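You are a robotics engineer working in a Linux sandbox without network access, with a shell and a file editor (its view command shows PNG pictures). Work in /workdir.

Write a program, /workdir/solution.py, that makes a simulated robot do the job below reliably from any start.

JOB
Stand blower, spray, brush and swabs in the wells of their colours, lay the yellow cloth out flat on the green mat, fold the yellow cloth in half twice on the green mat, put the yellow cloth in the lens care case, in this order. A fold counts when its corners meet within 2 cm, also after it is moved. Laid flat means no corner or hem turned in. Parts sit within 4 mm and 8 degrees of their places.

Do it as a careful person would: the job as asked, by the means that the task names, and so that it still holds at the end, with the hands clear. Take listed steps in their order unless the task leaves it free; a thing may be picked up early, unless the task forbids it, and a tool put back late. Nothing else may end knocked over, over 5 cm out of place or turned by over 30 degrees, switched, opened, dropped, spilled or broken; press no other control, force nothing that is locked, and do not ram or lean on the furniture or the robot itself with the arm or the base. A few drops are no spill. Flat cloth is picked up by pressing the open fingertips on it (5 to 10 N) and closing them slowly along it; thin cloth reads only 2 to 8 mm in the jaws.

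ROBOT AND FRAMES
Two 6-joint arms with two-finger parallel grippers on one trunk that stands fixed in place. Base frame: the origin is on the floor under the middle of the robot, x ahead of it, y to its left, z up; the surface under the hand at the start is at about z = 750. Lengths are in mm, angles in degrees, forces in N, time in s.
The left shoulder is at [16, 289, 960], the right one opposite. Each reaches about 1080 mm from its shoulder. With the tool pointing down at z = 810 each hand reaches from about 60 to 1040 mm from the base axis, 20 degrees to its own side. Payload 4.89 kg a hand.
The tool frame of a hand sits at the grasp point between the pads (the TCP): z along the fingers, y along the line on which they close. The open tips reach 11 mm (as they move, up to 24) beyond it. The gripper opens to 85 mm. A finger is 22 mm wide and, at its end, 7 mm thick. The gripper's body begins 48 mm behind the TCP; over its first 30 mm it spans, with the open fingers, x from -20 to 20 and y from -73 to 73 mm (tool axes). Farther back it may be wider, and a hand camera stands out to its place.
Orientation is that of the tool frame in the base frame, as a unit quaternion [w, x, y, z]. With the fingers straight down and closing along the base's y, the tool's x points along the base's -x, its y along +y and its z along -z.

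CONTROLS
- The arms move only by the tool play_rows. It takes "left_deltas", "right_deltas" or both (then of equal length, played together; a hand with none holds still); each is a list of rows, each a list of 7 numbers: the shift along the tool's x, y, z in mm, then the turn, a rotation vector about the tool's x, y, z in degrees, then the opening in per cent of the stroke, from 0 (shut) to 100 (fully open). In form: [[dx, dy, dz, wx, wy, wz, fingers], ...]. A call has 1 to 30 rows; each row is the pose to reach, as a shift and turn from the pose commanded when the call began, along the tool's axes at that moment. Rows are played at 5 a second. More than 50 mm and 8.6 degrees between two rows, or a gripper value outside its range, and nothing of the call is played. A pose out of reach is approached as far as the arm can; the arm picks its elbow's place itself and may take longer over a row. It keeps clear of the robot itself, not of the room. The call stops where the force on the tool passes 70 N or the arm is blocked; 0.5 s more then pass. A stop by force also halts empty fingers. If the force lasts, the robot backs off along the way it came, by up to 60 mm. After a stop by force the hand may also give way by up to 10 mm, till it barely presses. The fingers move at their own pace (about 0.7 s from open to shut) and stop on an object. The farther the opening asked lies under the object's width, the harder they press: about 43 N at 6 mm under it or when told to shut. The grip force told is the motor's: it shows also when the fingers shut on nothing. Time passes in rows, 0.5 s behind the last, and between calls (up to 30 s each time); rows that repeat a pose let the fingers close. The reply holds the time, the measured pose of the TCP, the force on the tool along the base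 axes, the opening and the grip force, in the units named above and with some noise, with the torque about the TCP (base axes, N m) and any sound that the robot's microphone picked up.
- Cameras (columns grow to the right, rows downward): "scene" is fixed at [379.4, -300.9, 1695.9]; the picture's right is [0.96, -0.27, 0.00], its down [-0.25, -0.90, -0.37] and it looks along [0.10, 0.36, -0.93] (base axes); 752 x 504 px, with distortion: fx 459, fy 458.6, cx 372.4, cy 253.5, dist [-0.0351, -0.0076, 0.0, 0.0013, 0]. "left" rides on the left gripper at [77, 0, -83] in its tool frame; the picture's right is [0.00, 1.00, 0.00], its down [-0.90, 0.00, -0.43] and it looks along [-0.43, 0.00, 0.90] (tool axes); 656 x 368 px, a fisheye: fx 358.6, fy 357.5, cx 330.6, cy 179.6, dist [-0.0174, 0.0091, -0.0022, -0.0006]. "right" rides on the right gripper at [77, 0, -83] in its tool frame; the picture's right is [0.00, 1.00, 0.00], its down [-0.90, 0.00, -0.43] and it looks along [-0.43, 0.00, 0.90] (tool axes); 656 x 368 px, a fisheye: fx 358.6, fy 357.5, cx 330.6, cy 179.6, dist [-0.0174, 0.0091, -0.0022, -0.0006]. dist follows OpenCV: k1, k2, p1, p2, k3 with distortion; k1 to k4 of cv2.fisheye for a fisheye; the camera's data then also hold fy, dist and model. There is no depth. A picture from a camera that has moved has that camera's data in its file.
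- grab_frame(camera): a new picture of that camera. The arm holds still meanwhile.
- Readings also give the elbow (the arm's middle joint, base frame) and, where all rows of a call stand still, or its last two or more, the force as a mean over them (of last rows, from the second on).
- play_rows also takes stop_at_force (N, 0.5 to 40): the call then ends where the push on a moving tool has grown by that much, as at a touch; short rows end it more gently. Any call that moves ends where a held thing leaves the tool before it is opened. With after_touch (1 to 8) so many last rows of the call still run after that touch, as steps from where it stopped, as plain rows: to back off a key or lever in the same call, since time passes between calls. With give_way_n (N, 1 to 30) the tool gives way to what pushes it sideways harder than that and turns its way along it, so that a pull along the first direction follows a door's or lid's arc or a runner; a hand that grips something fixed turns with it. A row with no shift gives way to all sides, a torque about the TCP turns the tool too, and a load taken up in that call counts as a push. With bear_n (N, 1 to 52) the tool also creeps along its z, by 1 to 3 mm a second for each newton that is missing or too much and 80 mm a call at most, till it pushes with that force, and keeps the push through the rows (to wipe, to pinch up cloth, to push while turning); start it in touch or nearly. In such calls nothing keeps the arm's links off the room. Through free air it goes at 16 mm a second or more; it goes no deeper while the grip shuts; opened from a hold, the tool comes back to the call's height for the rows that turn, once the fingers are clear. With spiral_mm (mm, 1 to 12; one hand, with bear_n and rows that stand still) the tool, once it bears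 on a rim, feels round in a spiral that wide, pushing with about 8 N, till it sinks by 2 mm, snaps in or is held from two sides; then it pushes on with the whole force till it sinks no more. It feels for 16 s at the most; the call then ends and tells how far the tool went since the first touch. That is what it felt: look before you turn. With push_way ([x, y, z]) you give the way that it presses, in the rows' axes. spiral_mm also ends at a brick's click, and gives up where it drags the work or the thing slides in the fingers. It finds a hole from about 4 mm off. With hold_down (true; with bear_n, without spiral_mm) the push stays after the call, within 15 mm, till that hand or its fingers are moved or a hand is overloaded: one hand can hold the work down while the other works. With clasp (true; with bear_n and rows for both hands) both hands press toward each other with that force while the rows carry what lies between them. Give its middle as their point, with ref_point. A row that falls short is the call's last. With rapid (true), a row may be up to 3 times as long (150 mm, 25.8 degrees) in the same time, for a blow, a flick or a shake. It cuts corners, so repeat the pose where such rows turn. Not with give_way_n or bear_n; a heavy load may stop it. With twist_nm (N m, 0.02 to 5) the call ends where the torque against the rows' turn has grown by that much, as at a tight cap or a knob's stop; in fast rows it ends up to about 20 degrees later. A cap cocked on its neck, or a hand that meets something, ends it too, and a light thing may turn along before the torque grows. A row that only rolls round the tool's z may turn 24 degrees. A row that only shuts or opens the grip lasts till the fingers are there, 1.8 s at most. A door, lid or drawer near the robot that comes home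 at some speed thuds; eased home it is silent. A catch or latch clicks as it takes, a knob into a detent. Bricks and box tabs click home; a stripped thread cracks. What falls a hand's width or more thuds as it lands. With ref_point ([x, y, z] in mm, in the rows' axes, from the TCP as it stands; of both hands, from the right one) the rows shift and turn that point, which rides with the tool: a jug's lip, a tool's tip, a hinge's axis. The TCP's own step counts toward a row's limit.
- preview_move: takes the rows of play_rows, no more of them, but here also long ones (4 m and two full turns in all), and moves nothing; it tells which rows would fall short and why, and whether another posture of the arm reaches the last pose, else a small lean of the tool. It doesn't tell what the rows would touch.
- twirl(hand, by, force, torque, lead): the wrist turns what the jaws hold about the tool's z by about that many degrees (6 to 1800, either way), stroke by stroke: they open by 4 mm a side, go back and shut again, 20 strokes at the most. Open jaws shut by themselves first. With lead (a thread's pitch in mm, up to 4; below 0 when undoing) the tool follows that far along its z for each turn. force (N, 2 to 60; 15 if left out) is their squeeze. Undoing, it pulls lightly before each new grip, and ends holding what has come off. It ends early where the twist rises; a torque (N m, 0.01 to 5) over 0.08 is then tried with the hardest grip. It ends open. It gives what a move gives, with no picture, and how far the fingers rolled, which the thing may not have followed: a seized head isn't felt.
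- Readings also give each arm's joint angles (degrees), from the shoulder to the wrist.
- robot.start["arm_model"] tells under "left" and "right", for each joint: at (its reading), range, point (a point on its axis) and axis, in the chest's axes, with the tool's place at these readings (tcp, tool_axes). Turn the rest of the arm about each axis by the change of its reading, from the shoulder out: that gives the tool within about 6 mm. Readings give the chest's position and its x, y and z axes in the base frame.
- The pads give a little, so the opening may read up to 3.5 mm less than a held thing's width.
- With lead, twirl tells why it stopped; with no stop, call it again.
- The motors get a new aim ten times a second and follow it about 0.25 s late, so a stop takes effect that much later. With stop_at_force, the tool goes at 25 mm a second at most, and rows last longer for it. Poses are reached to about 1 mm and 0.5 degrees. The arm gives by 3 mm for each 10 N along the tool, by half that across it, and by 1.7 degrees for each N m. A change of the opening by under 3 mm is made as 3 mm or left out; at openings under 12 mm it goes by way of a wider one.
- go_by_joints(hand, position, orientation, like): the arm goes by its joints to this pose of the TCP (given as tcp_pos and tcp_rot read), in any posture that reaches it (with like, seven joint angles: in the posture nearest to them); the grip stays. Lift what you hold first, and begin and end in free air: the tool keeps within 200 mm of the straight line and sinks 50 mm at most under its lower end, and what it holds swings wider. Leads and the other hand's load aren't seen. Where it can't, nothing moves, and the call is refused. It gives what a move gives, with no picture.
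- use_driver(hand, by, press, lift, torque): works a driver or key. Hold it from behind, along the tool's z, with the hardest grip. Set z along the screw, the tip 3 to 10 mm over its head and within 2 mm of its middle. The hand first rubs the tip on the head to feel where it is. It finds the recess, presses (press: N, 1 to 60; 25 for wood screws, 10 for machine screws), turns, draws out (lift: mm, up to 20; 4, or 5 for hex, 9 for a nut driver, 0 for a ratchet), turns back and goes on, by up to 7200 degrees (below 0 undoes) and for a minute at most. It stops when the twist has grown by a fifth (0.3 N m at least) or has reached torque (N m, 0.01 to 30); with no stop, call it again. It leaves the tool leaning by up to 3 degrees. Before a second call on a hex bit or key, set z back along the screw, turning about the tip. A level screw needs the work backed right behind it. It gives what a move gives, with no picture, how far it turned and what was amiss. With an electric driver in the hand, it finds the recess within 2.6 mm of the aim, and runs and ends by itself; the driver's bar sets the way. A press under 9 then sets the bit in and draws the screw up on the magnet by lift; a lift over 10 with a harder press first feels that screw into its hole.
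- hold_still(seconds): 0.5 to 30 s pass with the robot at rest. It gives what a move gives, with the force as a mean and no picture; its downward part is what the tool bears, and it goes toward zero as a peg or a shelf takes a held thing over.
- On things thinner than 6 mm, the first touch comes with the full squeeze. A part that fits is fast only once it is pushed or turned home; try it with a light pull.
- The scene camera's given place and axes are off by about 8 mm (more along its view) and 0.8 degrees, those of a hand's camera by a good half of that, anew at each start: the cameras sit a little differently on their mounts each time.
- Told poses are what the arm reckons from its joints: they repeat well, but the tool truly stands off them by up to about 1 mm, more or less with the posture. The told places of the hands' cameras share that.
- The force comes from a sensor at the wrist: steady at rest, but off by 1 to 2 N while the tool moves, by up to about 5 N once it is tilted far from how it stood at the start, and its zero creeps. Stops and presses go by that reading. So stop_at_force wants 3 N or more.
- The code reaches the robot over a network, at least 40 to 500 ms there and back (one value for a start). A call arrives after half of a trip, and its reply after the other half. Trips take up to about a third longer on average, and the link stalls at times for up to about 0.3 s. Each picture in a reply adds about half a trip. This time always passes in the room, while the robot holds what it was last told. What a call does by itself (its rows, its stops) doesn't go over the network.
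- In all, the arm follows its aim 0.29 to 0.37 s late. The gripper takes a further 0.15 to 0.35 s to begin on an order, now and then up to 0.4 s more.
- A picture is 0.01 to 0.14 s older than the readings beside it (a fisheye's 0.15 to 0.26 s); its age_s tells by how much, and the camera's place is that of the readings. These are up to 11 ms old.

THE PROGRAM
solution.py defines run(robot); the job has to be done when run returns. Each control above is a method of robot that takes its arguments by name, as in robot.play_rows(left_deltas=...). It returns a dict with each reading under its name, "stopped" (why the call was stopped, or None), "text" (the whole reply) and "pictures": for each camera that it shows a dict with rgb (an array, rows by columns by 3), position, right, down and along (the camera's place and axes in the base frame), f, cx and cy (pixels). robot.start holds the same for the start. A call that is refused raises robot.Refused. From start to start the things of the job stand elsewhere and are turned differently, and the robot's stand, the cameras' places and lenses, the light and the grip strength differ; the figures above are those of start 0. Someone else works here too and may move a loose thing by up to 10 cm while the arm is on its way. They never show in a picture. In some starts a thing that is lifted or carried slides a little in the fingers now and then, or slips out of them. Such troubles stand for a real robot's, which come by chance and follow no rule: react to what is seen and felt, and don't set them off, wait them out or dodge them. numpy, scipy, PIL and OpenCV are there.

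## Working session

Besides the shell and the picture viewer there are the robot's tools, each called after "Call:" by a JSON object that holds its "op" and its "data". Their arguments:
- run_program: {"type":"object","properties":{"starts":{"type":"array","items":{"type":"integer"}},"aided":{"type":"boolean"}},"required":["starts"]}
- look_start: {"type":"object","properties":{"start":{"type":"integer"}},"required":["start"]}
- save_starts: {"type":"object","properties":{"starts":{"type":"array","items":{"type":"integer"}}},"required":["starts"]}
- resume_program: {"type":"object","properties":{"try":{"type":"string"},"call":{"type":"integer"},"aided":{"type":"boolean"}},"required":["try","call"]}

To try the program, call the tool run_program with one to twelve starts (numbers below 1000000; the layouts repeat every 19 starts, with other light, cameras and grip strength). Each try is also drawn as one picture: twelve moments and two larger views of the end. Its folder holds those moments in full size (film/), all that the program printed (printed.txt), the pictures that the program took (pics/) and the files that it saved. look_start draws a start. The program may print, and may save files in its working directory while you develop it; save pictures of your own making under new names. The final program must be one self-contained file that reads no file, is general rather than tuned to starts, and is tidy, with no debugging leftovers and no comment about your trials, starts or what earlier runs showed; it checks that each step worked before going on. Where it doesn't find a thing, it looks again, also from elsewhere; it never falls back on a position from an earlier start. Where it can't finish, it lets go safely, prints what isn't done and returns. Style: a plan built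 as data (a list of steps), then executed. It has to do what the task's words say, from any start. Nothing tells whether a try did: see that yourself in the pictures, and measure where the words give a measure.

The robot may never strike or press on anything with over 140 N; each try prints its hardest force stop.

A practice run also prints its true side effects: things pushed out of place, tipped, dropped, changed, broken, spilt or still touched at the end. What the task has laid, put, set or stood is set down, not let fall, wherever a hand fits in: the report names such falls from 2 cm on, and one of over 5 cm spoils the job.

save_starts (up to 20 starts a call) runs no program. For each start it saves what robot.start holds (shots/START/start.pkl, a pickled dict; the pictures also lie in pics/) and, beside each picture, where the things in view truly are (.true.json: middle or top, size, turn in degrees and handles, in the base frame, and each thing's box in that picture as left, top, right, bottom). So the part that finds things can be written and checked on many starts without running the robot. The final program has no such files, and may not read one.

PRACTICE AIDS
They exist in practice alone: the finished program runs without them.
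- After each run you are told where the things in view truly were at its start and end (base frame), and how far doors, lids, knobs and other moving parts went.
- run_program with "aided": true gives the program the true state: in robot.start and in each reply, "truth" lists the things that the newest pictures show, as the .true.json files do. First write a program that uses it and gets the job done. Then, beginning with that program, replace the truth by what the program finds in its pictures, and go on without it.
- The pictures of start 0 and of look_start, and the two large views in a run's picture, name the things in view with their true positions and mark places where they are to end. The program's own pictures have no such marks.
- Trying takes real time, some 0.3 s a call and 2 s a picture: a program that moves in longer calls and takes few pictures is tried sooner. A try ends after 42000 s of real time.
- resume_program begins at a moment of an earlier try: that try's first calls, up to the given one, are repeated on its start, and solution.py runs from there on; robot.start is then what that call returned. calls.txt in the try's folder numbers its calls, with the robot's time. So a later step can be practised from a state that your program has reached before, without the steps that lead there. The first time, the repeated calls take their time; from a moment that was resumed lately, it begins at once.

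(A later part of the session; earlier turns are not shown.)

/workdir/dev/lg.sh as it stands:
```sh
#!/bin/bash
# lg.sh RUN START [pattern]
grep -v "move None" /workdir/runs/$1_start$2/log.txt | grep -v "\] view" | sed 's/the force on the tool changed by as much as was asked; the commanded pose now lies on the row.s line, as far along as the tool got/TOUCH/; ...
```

```bash
cd /workdir; cat dev/cz.py
```

```text
# cz.py COLS HALF STEP run:start:from:to | files : contrast-stretched top views with true corners (z in label)
import sys; sys.path.insert(0,'/workdir/dev')
from cm import *
def tile2(f,half,step):
    d=pickle.load(open(f,'rb')); v=View(d['pic'],d['mount'],d['gap'])
    t=[x for x in (d['truth'] or []) if x['name']=='yellow cloth']
    p=Plan(v,[600,0],500,754,4.0); c=p.xy[largest_patch(is_colour(p.rgb,'yellow'))].mean(0)
    p=Plan(v,c,half,754,step); y=is_colour(p.rgb,'yellow'); g=p.rgb[...,1].astype(float); m=np.median(g[y]); s=np.clip(150+(g/m-1)*420,0,255)
    im=np.where(y[...,None],np.dstack([s,s,s*0.6]),p.rgb*0.45).astype(np.uint8)
    im=np.ascontiguousarray(im[::-1,::-1]); n=len(im)-1
    px=lambda q:(int(n-(q[1]-p.origin[1])/step),int(n-(q[0]-p.origin[0])/step))
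    if t:
        for k,q in enumerate(t[0]['own_corners']):
            q2=v.on_level(v.project(np.array([q],float)),754)[0]
            cv2.circle(im,px(q2),2,(255,0,0),-1); cv2.putText(im,f'{q[2]-753:.0f}',(px(q2)[0]+3,px(q2)[1]-3),0,0.4,(0,255,255),1)
    cv2.putText(im,f.split('/')[-2][4:]+' '+f.split('/')[-1][:4]+(' %.2f top %d'%(t[0]['lies_open'],t[0]['top_z']-753) if t else ''),(4,12),0,0.42,(255,255,255),1)
    return im
if __name__=='__main__':
    cols,half,step=int(sys.argv[1]),float(sys.argv[2]),float(sys.argv[3]); fs=[]
    for a in sys.argv[4:]:
        if ':' in a:
            r,s,*k=a.split(':'); f=seen_files(r,s); fs+=f[int(k[0]):(int(k[1]) if len(k)>1 and k[1] else None)] if k else f
        else: fs.append(a)
    sheet([tile2(f,half,step) for f in fs],cols)
```

```bash
cd /workdir
cd dev; python cz.py 4 165 0.8 018:76:3:6 018:77:3:6 018:80:3:6 018:81:5:8
```

```text
(no output)
```

View /tmp/m.jpg

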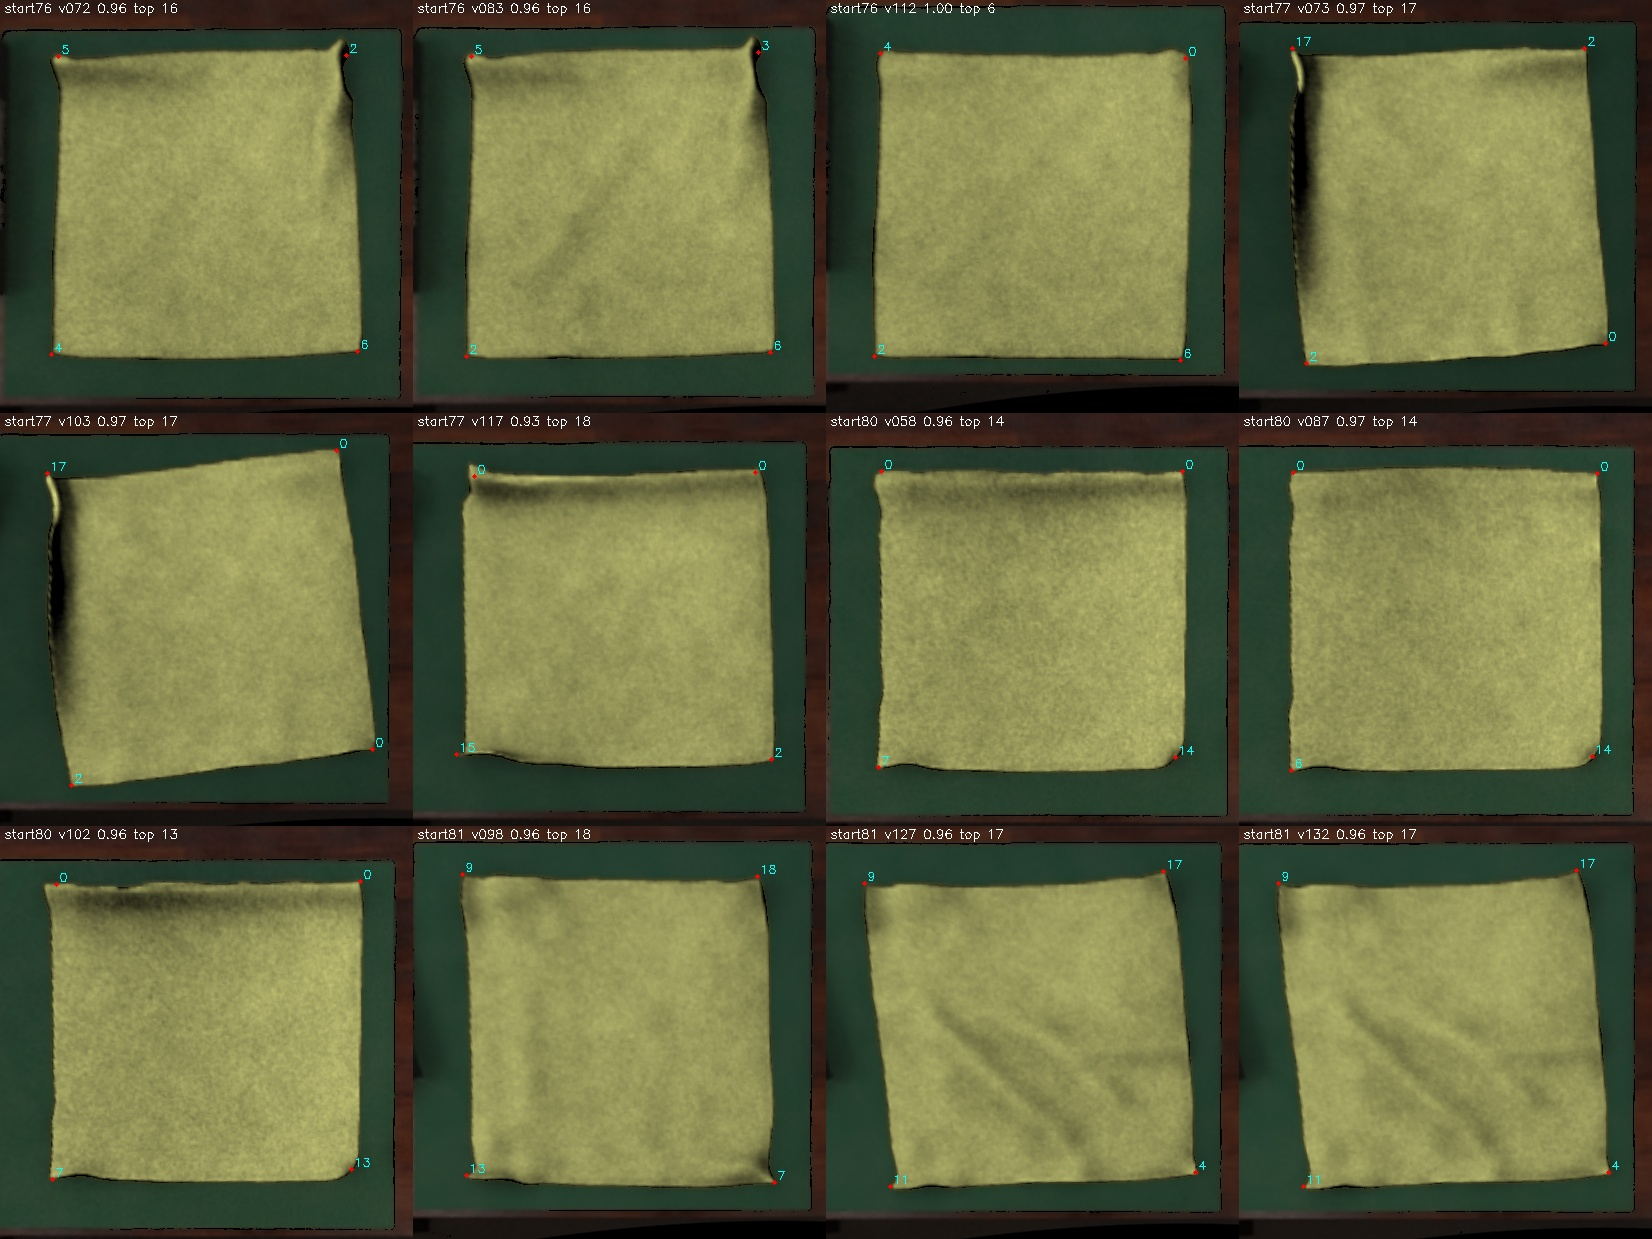

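```bash
cd /workdir; for s in 76 78 84 86 88 91 92 93; do echo "== $s"; dev/lg.sh 018 $s "\] V |TRUE (fold|arch|down|hang|moved)|TOUCHED|goal|TRANSPORT" 170 | sed -E 's/\|[0-9]+\]/]/; s/, /,/g; s/ sides.*//'; done
```

```text
== 76
[0 0.0] V (18,1,0,0,0,'a',45,40,'HF')
[129 314.5] TRUE fold1 [[485,182,753],[475,-56,762],[489,-66,760],[492,177,753]] open 0.5 top 768.0
[141 336.8] TOUCHED 1.21 [-0.16,0.03,0.02]
[147 353.0] TRUE arch [[483,179,754],[491,49,853],[506,36,850],[492,177,754]] open 0.36 top 854.0
[147 353.0] goal [484.47 184.25] [483.6 183.39] beside [ 44.29 -47.52]
[149 358.0] TRUE down [[481,179,753],[495,168,782],[509,156,790],[492,177,753]] open 0.27 top 802.0
[155 369.1] TRUE fold2 [[480,179,753],[487,173,756],[499,163,762],[492,177,753]] open 0.27 top 782.0
[160 380.1] TRANSPORT H
[163 387.3] TOUCHED 2.01 [-0.05,0.07,0.02]
[169 405.9] TRUE hang [[498,105,924],[486,82,941],[492,51,933],[497,87,919]] open 0.1 top 955.0
[177 423.2] TRUE moved [[494,93,753],[485,87,758],[488,67,784],[505,78,754]] open 0.26 top 784.0
[182 434.3] TRANSPORT F
[185 441.7] TOUCHED 2.08 [-0.06,-0.02,-0.01]
[191 456.0] TRUE hang [[488,71,813],[501,91,826],[495,104,849],[502,71,813]] open 0.09 top 948.0
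[199 472.7] TRUE moved [[473,139,753],[491,140,760],[487,119,768],[482,129,753]] open 0.28 top 777.0
== 78
[0 0.0] V (28,1,0,-4,0,'c',45,40,'FI')
[172 376.6] TRUE fold1 [[545,190,756],[538,166,756],[543,-68,753],[524,-56,765]] open 0.5 top 768.0
[184 394.3] TOUCHED 1.51 [-0.24,0.03,-0.02]
[190 406.2] TRUE arch [[544,188,758],[535,163,754],[549,31,836],[542,27,832]] open 0.37 top 836.0
[190 406.2] goal [531.73 189.51] [545.2 190.22] beside [ 43.71 -47.64]
[192 410.9] TRUE down [[544,188,758],[535,163,754],[553,149,785],[547,141,784]] open 0.25 top 803.0
[198 419.6] TRUE fold2 [[543,188,758],[534,164,753],[551,161,772],[538,134,777]] open 0.25 top 794.0
[203 429.1] TRANSPORT F
[206 435.3] TOUCHED 3.68 [0.06,-0.1,0.01]
[212 448.6] TRUE hang [[550,159,798],[544,160,822],[551,194,836],[561,211,896]] open 0.11 top 946.0
[220 463.6] TRUE moved [[542,130,768],[545,112,756],[540,147,773],[565,110,785]] open 0.2 top 790.0
[225 473.4] TRANSPORT I
[228 479.6] TOUCHED 4.31 [0.07,-0.2,0.04]
[234 496.6] TRUE hang [[547,119,817],[639,92,920],[637,111,949],[645,94,939]] open 0.18 top 949.0
[242 512.5] TRUE moved [[562,40,753],[570,67,753],[556,102,766],[580,73,780]] open 0.22 top 801.0
== 84
[0 0.0] V (18,0,0,-4,0,'b',32,40,'HI')
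[121 284.4] TRUE fold1 [[457,181,753],[423,-54,754],[432,-57,759],[472,181,767]] open 0.5 top 771.0
[133 304.5] TOUCHED 1.67 [0.06,-0.01,0.01]
[139 314.6] TRUE arch [[449,175,753],[430,43,848],[435,42,834],[463,173,767]] open 0.36 top 848.0
[139 314.6] goal [435.97 189.24] [451.83 193.56] beside [ 32.43 -36.59]
[141 319.7] TRUE down [[442,176,753],[436,176,785],[441,166,779],[461,172,762]] open 0.27 top 802.0
[147 329.4] TRUE fold2 [[441,178,753],[433,184,772],[441,168,771],[452,182,763]] open 0.27 top 792.0
[152 340.0] TRANSPORT H
[155 347.0] TOUCHED 3.61 [-0.13,0.08,-0.01]
[161 364.6] TRUE hang [[450,98,916],[426,70,947],[437,65,936],[463,147,813]] open 0.15 top 947.0
[169 381.6] TRUE moved [[461,84,753],[434,104,764],[443,85,771],[506,52,754]] open 0.26 top 801.0
[174 392.0] TRANSPORT I
[177 398.9] TOUCHED 2.41 [0.08,-0.02,0.02]
[183 412.4] TRUE hang [[499,92,783],[519,92,934],[526,78,948],[520,40,757]] open 0.15 top 949.0
[191 429.1] TRUE moved [[575,115,756],[486,58,753],[457,84,757],[527,37,753]] open 0.26 top 802.0
== 86
[0 0.0] V (28,1,1,-4,30,'b',58,25,'FC')
[123 344.6] TRUE fold1 [[582,-121,753],[581,-116,753],[588,131,754],[588,124,755]] open 0.51 top 763.0
[135 367.0] TOUCHED 1.07 [-0.29,0.15,-0.02]
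[141 378.0] TRUE arch [[599,-50,834],[584,-116,753],[588,131,755],[588,115,755]] open 0.44 top 838.0
[154 406.0] TOUCHED 1.07 [-0.2,0.25,-0.03]
[160 416.8] TRUE arch [[600,-52,811],[583,-114,766],[601,127,754],[584,92,753]] open 0.38 top 845.0
[160 416.8] goal [581.62 128.73] [601.24 131.51] beside [ 57.2 -36.66]
[162 422.1] TRUE down [[590,65,787],[578,-7,758],[601,127,754],[585,96,753]] open 0.27 top 801.0
[168 432.8] TRUE fold2 [[578,130,759],[577,-10,754],[601,127,753],[583,96,753]] open 0.29 top 793.0
[173 444.1] TRANSPORT F
[176 451.6] TOUCHED 2.78 [-0.09,0.09,-0.02]
[182 470.6] TRUE hang [[582,136,826],[577,95,945],[592,106,816],[584,98,846]] open 0.12 top 965.0
[190 489.2] TRUE moved [[580,112,758],[574,-34,764],[594,105,753],[583,79,753]] open 0.26 top 791.0
[195 500.4] TRANSPORT C
[198 508.7] TOUCHED 2.34 [0.1,0.05,0.04]
[204 529.0] TRUE hang [[690,-6,932],[631,-89,799],[691,-4,917],[673,-6,913]] open 0.13 top 940.0
[212 548.4] TRUE moved [[595,59,758],[630,-113,753],[613,45,753],[607,20,753]] open 0.29 top 793.0
== 88
[0 0.0] V (10,0,0,0,0,'a',32,25,'CF')
[165 395.9] TRUE fold1 [[486,229,754],[484,-10,756],[488,-16,753],[490,231,754]] open 0.5 top 766.0
[177 414.8] TOUCHED 1.71 [-0.22,0.06,-0.01]
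[183 432.9] TRUE arch [[475,217,753],[489,78,830],[487,85,818],[492,230,762]] open 0.34 top 848.0
[183 432.9] goal [482.46 232.33] [497.07 234.85] beside [ 32.73 -46.17]
[185 437.3] TRUE down [[474,218,753],[485,182,779],[483,183,766],[492,230,762]] open 0.26 top 798.0
[191 446.4] TRUE fold2 [[471,218,753],[483,206,781],[481,186,777],[491,230,760]] open 0.27 top 781.0
[196 456.9] TRANSPORT C
[199 464.4] TOUCHED 2.14 [-0.11,-0.12,0.01]
[205 482.9] TRUE hang [[582,115,918],[586,116,948],[582,111,943],[598,131,927]] open 0.13 top 948.0
[213 501.0] TRUE moved [[505,138,753],[501,140,782],[495,129,778],[519,151,764]] open 0.26 top 782.0
[218 511.1] TRANSPORT F
[221 517.7] TOUCHED 1.88 [-0.1,0.04,-0.01]
[227 536.2] TRUE hang [[515,132,832],[496,152,835],[489,150,857],[515,148,830]] open 0.1 top 950.0
[235 552.3] TRUE moved [[477,174,753],[469,173,768],[462,151,762],[490,181,758]] open 0.25 top 784.0
== 91
[0 0.0] V (18,1,0,0,30,'c',32,40,'hF')
[142 323.9] TRUE fold1 [[450,130,768],[444,128,768],[438,-116,753],[466,-115,755]] open 0.49 top 772.0
[154 341.0] TOUCHED 1.91 [-0.09,0.05,0.02]
[160 351.3] TRUE arch [[451,125,771],[442,119,768],[441,-19,834],[468,-15,825]] open 0.33 top 839.0
[160 351.3] goal [442.57 132.12] [447.62 131.73] beside [ 32.54 -46.62]
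[162 355.7] TRUE down [[450,125,768],[450,120,773],[442,92,776],[469,87,770]] open 0.24 top 780.0
[168 364.7] TRUE fold2 [[440,125,759],[444,137,754],[450,134,770],[475,118,774]] open 0.25 top 782.0
[173 373.6] TRANSPORT h
[176 379.7] TOUCHED 2.01 [0.01,0.09,0.0]
[182 391.8] TRUE hang [[439,47,923],[449,58,924],[439,34,950],[464,31,946]] open 0.12 top 953.0
[190 407.1] TRUE moved [[474,36,758],[472,47,753],[463,47,785],[490,44,784]] open 0.24 top 787.0
[195 415.9] TRANSPORT F
[198 421.9] TOUCHED 1.68 [-0.03,0.07,0.0]
[204 435.3] TRUE hang [[472,36,821],[468,24,822],[465,69,847],[490,57,847]] open 0.1 top 950.0
[212 450.0] TRUE moved [[441,87,756],[443,97,753],[436,86,764],[466,83,766]] open 0.24 top 786.0
== 92
[0 0.0] V (28,0,1,0,0,'b',45,40,'HC')
[105 228.5] TRUE fold1 [[642,-120,753],[637,120,755],[625,124,755],[636,-111,754]] open 0.5 top 769.0
[117 245.5] TOUCHED 1.57 [-0.2,0.07,0.0]
[123 259.5] TRUE arch [[646,-117,761],[636,120,755],[625,124,755],[633,-26,819]] open 0.43 top 835.0
[136 281.1] TOUCHED 1.37 [-0.18,0.17,-0.02]
[142 294.4] TRUE arch [[643,-118,759],[636,121,753],[599,100,753],[646,-53,824]] open 0.44 top 850.0
[142 294.4] goal [598.34 118.58] [599.47 97.65] beside [ 49.37 -28.8 ]
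[144 298.8] TRUE down [[584,-20,753],[636,122,753],[599,100,753],[621,68,785]] open 0.34 top 798.0
== 93
[0 0.0] V (18,1,0,-4,30,'a',45,40,'Fh')
[178 413.9] TRUE fold1 [[637,129,754],[645,-110,765],[649,-120,767],[650,115,760]] open 0.5 top 773.0
[190 432.9] TOUCHED 1.71 [-0.21,-0.06,-0.02]
[196 444.5] TRUE arch [[637,127,754],[644,-40,828],[645,-46,829],[650,115,761]] open 0.34 top 837.0
[196 444.5] goal [631.46 128.35] [643.4 130.9] beside [ 47.2 -44.72]
[198 449.0] TRUE down [[638,128,756],[630,71,786],[631,66,790],[651,115,761]] open 0.28 top 792.0
[204 458.3] TRUE fold2 [[638,129,756],[621,116,761],[616,100,775],[651,115,760]] open 0.29 top 777.0
[209 469.4] TRANSPORT F
[212 475.9] TOUCHED 2.38 [-0.02,-0.01,0.0]
[218 489.1] TRUE hang [[643,94,831],[624,117,841],[608,129,871],[651,107,826]] open 0.11 top 948.0
[226 505.7] TRUE moved [[642,80,754],[629,77,760],[613,49,753],[662,70,759]] open 0.27 top 781.0
[231 515.5] TRANSPORT h
[234 522.1] TOUCHED 2.81 [-0.09,-0.06,0.0]
[240 534.7] TRUE hang [[649,-15,923],[641,-27,952],[616,-30,929],[670,-21,935]] open 0.13 top 955.0
[248 551.1] TRUE moved [[671,57,755],[656,51,768],[635,23,757],[687,45,767]] open 0.26 top 797.0
```

```bash
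cd /workdir; ls runs/018_start88/*.pkl | tail -32 | xargs -n1 basename | tr '\n' ' '; ls runs/018_start88/pics | tail -50 | tr '\n' ' '; cat dev/mont.py
```

```text
v133_left.pkl v134_right.pkl v147_left.pkl v148_right.pkl v150_left.pkl v151_right.pkl v164_left.pkl v165_right.pkl v167_left.pkl v168_right.pkl v170_left.pkl v171_right.pkl v174_right.pkl v179_right.pkl v183_right.pkl v185_right.pkl v190_left.pkl v191_right.pkl v194_left.pkl v196_left.pkl v201_left.pkl v205_left.pkl v212_left.pkl v213_right.pkl v216_left.pkl v218_left.pkl v223_left.pkl v227_left.pkl v234_left.pkl v235_right.pkl v238_left.pkl v240_left.pkl 195_right.json 195_right.png 198_left.json 198_left.png 199_right.json 199_right.png 201_left.json 201_left.png 202_right.json 202_right.png 205_right.json 205_right.png 210_right.json 210_right.png 215_right.json 215_right.png 217_right.json 217_right.png 222_left.json 222_left.png 223_right.json 223_right.png 227_left.json 227_left.png 229_left.json 229_left.png 234_left.json 234_left.png 239_left.json 239_left.png 246_left.json 246_left.png 247_right.json 247_right.png 251_left.json 251_left.png 253_left.json 253_left.png 258_left.json 258_left.png 263_left.json 263_left.png 270_left.json 270_left.png 271_right.json 271_right.png 274_left.json 274_left.png 276_left.json 276_left.png import sys,glob,cv2,numpy as np,pickle,os
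def rd(f):
    if f.endswith('.pkl'): return pickle.load(open(f,'rb'))['pic']['rgb'][:,:,::-1].copy()
    return cv2.imread(f)
def mont(files,out='/tmp/m.jpg',cols=3,w=656):
    ims=[]
    for f in files:
        im=rd(f) if isinstance(f,str) else f
        im=cv2.resize(im,(w,int(im.shape[0]*w/im.shape[1])),interpolation=cv2.INTER_AREA if w<im.shape[1] else cv2.INTER_CUBIC)
        if isinstance(f,str): cv2.putText(im,os.path.basename(f)[:-4],(4,16),0,.55,(255,255,255),2)
        ims.append(im)
    rows=[]
    for i in range(0,len(ims),cols):
        r=ims[i:i+cols];h=max(a.shape[0] for a in r);R=np.zeros((h,w*cols,3),np.uint8)
        for j,a in enumerate(r):R[:a.shape[0],j*w:(j+1)*w]=a
        rows.append(R)
    cv2.imwrite(out,np.vstack(rows),[1,90])
if __name__=='__main__':
    mont(sys.argv[3:],cols=int(sys.argv[1]),w=int(sys.argv[2]))
```

```bash
cd /workdir/runs/018_start88; python ../../dev/mont.py 3 656 v167_left.pkl v174_right.pkl v179_right.pkl v183_right.pkl v185_right.pkl v194_left.pkl v196_left.pkl v205_left.pkl v216_left.pkl v227_left.pkl v238_left.pkl v240_left.pkl
```

```text
(no output)
```

View /tmp/m.jpg

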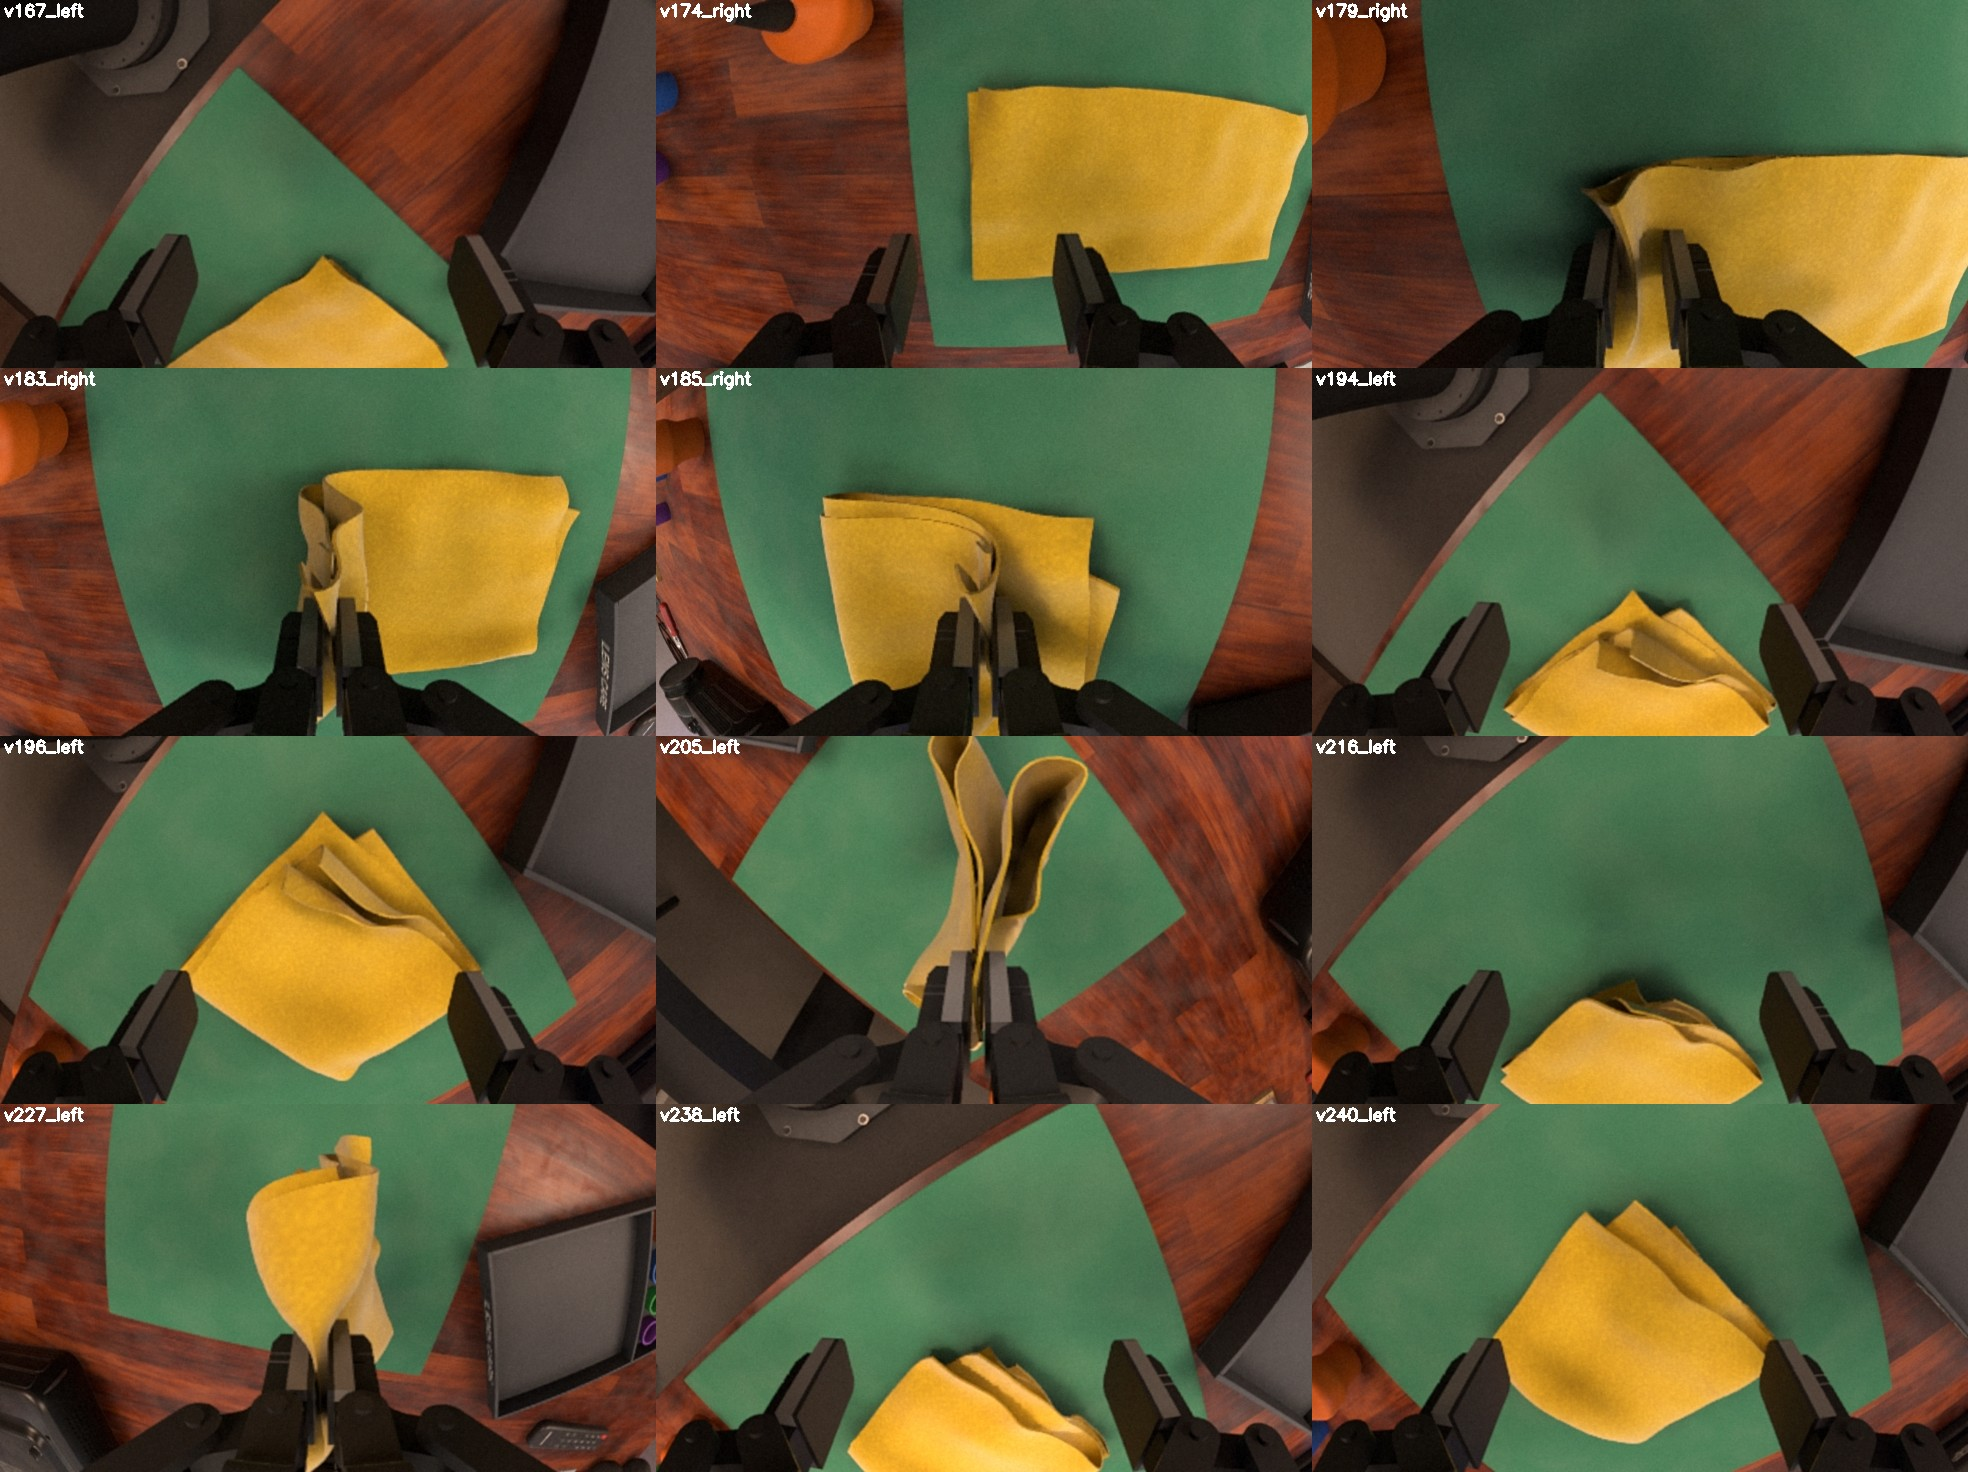

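```bash
cd /workdir; cat dev/src/30_motion.py; cat dev/cm.py
```

```text
# ---------------------------------------------------------------- the robot

OPEN = 85.0
POINTING_DOWN = Rot.from_matrix(np.diag([-1.0, 1.0, -1.0]))
CAMERA_BACK, CAMERA_UP = 77.0, 83.0
OUTWARD = {'left': 1.0, 'right': -1.0}

# yaw: heading from the camera to the fingers, which close across it; lean: where the fingertips point.
Pose = namedtuple('Pose', 'pos yaw gap lean', defaults=[(0.0, 0.0)])


class Slipped(Exception):
    """What a hand held has left it."""


class Blocked(Exception):
    """A move ended against something."""


def rotation(pose):
    tilt = Rot.from_rotvec([pose.lean[1], -pose.lean[0], 0], degrees=True)
    return tilt * Rot.from_euler('z', pose.yaw, degrees=True) * POINTING_DOWN


def between(a, b, share):
    return Pose(*(np.asarray(p, float) + (np.asarray(q, float) - p) * share for p, q in zip(a, b)))


def tip_reach(gap):
    """How far the fingertips stand out beyond the grasp point."""
    return 24 - 13 * (gap / OPEN) ** 2.5


def other(hand):
    return HANDS[1 - HANDS.index(hand)]


class Rig:
    """The two arms and three cameras, moved by poses in the base frame."""

    def __init__(self, robot):
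        self.robot = robot
        self.readings = dict(robot.start)
        self.mounts = {}
        chest = np.array(robot.start['chest position'])
        self.shoulder = {hand: chest + robot.start['arm_model'][hand]['point'][0] for hand in HANDS}
        self.aim = {hand: Pose(None, 0.0, min(self.width(hand), OPEN)) for hand in HANDS}
        for hand in HANDS:
            self.sync(hand)

    def pos(self, hand):
        return np.array(self.readings[hand + '_tcp_pos'], float)

    def force(self, hand):
        return np.array(self.readings[hand + '_contact_force'], float)

    def width(self, hand):
        return self.readings[hand + '_width']

    def sync(self, hand, pressing=0.0):
        """Takes the measured pose as the commanded one; a pressing arm has given way."""
        w, x, y, z = self.readings[hand + '_tcp_rot']
        turn = Rot.from_quat([x, y, z, w])
        axis = turn.apply([0, 0, 1])
        lean = axis[:2] / max(norm(axis[:2]), 1e-9) * np.degrees(np.arccos(np.clip(-axis[2], -1, 1)))
        level = rotation(Pose(None, 0.0, 0.0, lean))
        yaw = -np.degrees((level.inv() * turn).as_rotvec()[2])
        old = self.aim[hand]
        self.aim[hand] = Pose(self.pos(hand) + 0.3 * pressing * axis, wrap(yaw, old.yaw), old.gap, lean)

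    def bearing(self, hand, xy):
        """The heading of the arm when its hand is over a place."""
        way = np.asarray(xy)[:2] - self.shoulder[hand][:2]
        return heading(way) + OUTWARD[hand] * np.degrees(np.arcsin(min(133 / norm(way), 1)))

    def reaches(self, hand, pose, margin=12.0):
        axis = rotation(pose).apply([0, 0, 1])
        wrist = np.asarray(pose.pos) - 242 * axis
        bearing = self.bearing(hand, wrist)
        normal = at(unit(bearing + 90), 0)
        link = np.cross(axis, normal)
        knuckle = wrist - 100 * link / norm(link) - self.shoulder[hand]
        span = norm(knuckle - normal * (knuckle @ normal))
        return 150 < span < 817 - margin and abs(pose.yaw - bearing) < 165

    def yaws(self, hand, xy, yaw, period=180.0):
        """The equivalent yaws that the wrist can take over a place, the nearest to its present one first."""
        choices = wrap(yaw, 0, period) + period * np.arange(-4, 5)
        return sorted(choices[np.abs(choices - self.bearing(hand, xy)) < 160], key=lambda y: abs(y - self.aim[hand].yaw))

    def move(self, paths, step=45.0, hold=0, **options):
        """Moves hands together through equally many poses each; True if a touch that was asked for ended it."""
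        rows = {hand: [self.aim[hand]] for hand in paths}
        for leg in zip(*paths.values()):
            starts = [rows[hand][-1] for hand in paths]
            count = max(max(norm(np.asarray(b.pos) - a.pos) / step,
                            (abs(b.yaw - a.yaw) + norm(np.asarray(b.lean) - a.lean)) / 8.0, 1)
                        for a, b in zip(starts, leg))
            count = int(np.ceil(count))
            for hand, a, b in zip(paths, starts, leg):
                rows[hand] += [between(a, b, k / count) for k in range(1, count + 1)]
        rows = {hand: poses[1:] + poses[-1:] * hold for hand, poses in rows.items()}
        for _ in range(12):
            left = len(next(iter(rows.values())))
            if not left:
                return False
            size = int(np.ceil(left / np.ceil(left / 30)))
            played = self.play({hand: poses[:size] for hand, poses in rows.items()}, options)
            if played is None:
                return True
            rows = {hand: poses[played:] for hand, poses in rows.items()}
        raise Blocked('the move does not come to its end')

    def play(self, rows, options):
        """Plays one call and tells how many of its rows are done; None after a touch that was asked for."""
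        deltas = {}
        for hand, poses in rows.items():
            start, back = self.aim[hand].pos, rotation(self.aim[hand]).inv()
            deltas[hand + '_deltas'] = [
                [*back.apply(pose.pos - start).tolist(), *(back * rotation(pose)).as_rotvec(degrees=True).tolist(),
                 float(np.clip(pose.gap / OPEN * 100, 0, 100))] for pose in poses]
        reply = self.robot.play_rows(**deltas, **options)
        self.readings.update(reply)
        stopped = reply['stopped']
        for hand, poses in rows.items():
            self.aim[hand] = poses[-1]
            if stopped or 'bear_n' in options or norm(self.pos(hand) - poses[-1].pos) > 8:
                self.sync(hand, 0.0 if stopped else options.get('bear_n', 0.0))
        note('move', stopped, options, *[(hand, self.pos(hand), self.force(hand), self.width(hand)) for hand in rows])
        if not stopped:
            return len(poses)
        if 'left the tool' in stopped:
            if all(self.pinches(hand) for hand in rows):    # only a fold of cloth has settled in the jaws
                return int(re.search(r'row (\d+)', stopped)[1]) - 1
            raise Slipped(stopped)
        if 'stop_at_force' in options or 'spiral_mm' in options:
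            return None
        raise Blocked(stopped)

    def pinches(self, hand):
        """Whether jaws that are told to shut have something thin between them."""
        return self.aim[hand].gap < 7 and self.width(hand) > 0.3

    def go(self, hand, *poses, **options):
        return self.move({hand: poses}, **options)

    def changed(self, hand, rise=0.0, **parts):
        """The hand's commanded pose with some parts changed."""
        pose = self.aim[hand]._replace(**parts)
        return pose._replace(pos=pose.pos + np.array([0, 0, rise]))

    def over(self, hand, pose, height):
        """Up to a height, across at that height and down to a pose."""
        now = self.aim[hand]
        top = max(height, pose.pos[2])
        return [now._replace(pos=at(now.pos, max(now.pos[2], height))), pose._replace(pos=at(pose.pos, top)), pose]

    def settle(self, *hands):
        self.move({hand: [self.aim[hand]] for hand in hands}, hold=1)

    def picture(self, camera):
        return self.robot.grab_frame(camera=camera)['pictures'][camera]

    def view(self, camera):
        """A new picture; a hand that takes one is at rest in free air, so its pose is read anew."""
        if camera in HANDS:
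            self.sync(camera)
        return View(self.picture(camera), self.mounts.get(camera), self.width(camera) if camera in HANDS else OPEN)


def camera_over(xy, height, yaw, back=0.0):
    """The pose that has the hand's camera at a height, `back` short of a place."""
    return Pose(at(np.asarray(xy) + unit(yaw) * (CAMERA_BACK - back), height - CAMERA_UP), yaw, OPEN)
# cm.py COLS files...: top views (x up, y left) with true corners and found corners
import sys; sys.path.insert(0,'/workdir')
from lib import *
def tile(f,half=190,step=1.0,z=754):
    d=pickle.load(open(f,'rb')); v=View(d['pic'],d['mount'],d['gap'])
    t=[x for x in (d['truth'] or []) if x['name']=='yellow cloth']
    if t: c=np.array(t[0]['centre'][:2])
    else:
        p=Plan(v,[600,0],500,z,4.0); c=p.xy[largest_patch(is_colour(p.rgb,'yellow'))].mean(0)
    p=Plan(v,c,half,z,step); im=np.ascontiguousarray(p.rgb[::-1,::-1]); n=len(im)-1
    px=lambda q:(int(n-(q[1]-p.origin[1])/step),int(n-(q[0]-p.origin[0])/step))
    if t:
        for k,q in enumerate(t[0]['own_corners']):
            cv2.circle(im,px(q),3,(255,0,0),-1); cv2.putText(im,str(k),px(q),0,0.5,(255,255,255),1)
    o=find_cloth([v],c)
    if o is not None:
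        for k in o.corners:
            if k.angle<125: cv2.line(im,px(k.tip),px(k.tip-unit(k.inward)*12),(0,0,255),2)
    cv2.putText(im,f.split('/')[-2][4:]+' '+f.split('/')[-1][:4]+(' %.2f'%t[0]['lies_open'] if t else ''),(4,16),0,0.5,(255,255,255),1)
    return im
def sheet(ims,cols):
    ims=ims+[ims[0]*0]*(-len(ims)%cols)
    cv2.imwrite('/tmp/m.jpg',np.vstack([np.hstack(ims[i:i+cols]) for i in range(0,len(ims),cols)])[...,::-1])
def seen_files(run,s,pat='outline'):
    import re,glob
    out=[]
    for l in open(f'/workdir/runs/{run}_start{s}/log.txt'):
        if re.search(r'\] '+pat,l): out+=glob.glob(f'/workdir/runs/{run}_start{s}/v{int(l[1:].split()[0]):03d}_*.pkl')
    return out
if __name__=='__main__':
    cols=int(sys.argv[1]); fs=[]
    for a in sys.argv[2:]:
        if ':' in a:
            r,s,*k=a.split(':'); f=seen_files(r,s); fs+=f[int(k[0]):(int(k[1]) if len(k)>1 else None)] if k else f
        else: fs.append(a)
    sheet([tile(f) for f in fs],cols)
```

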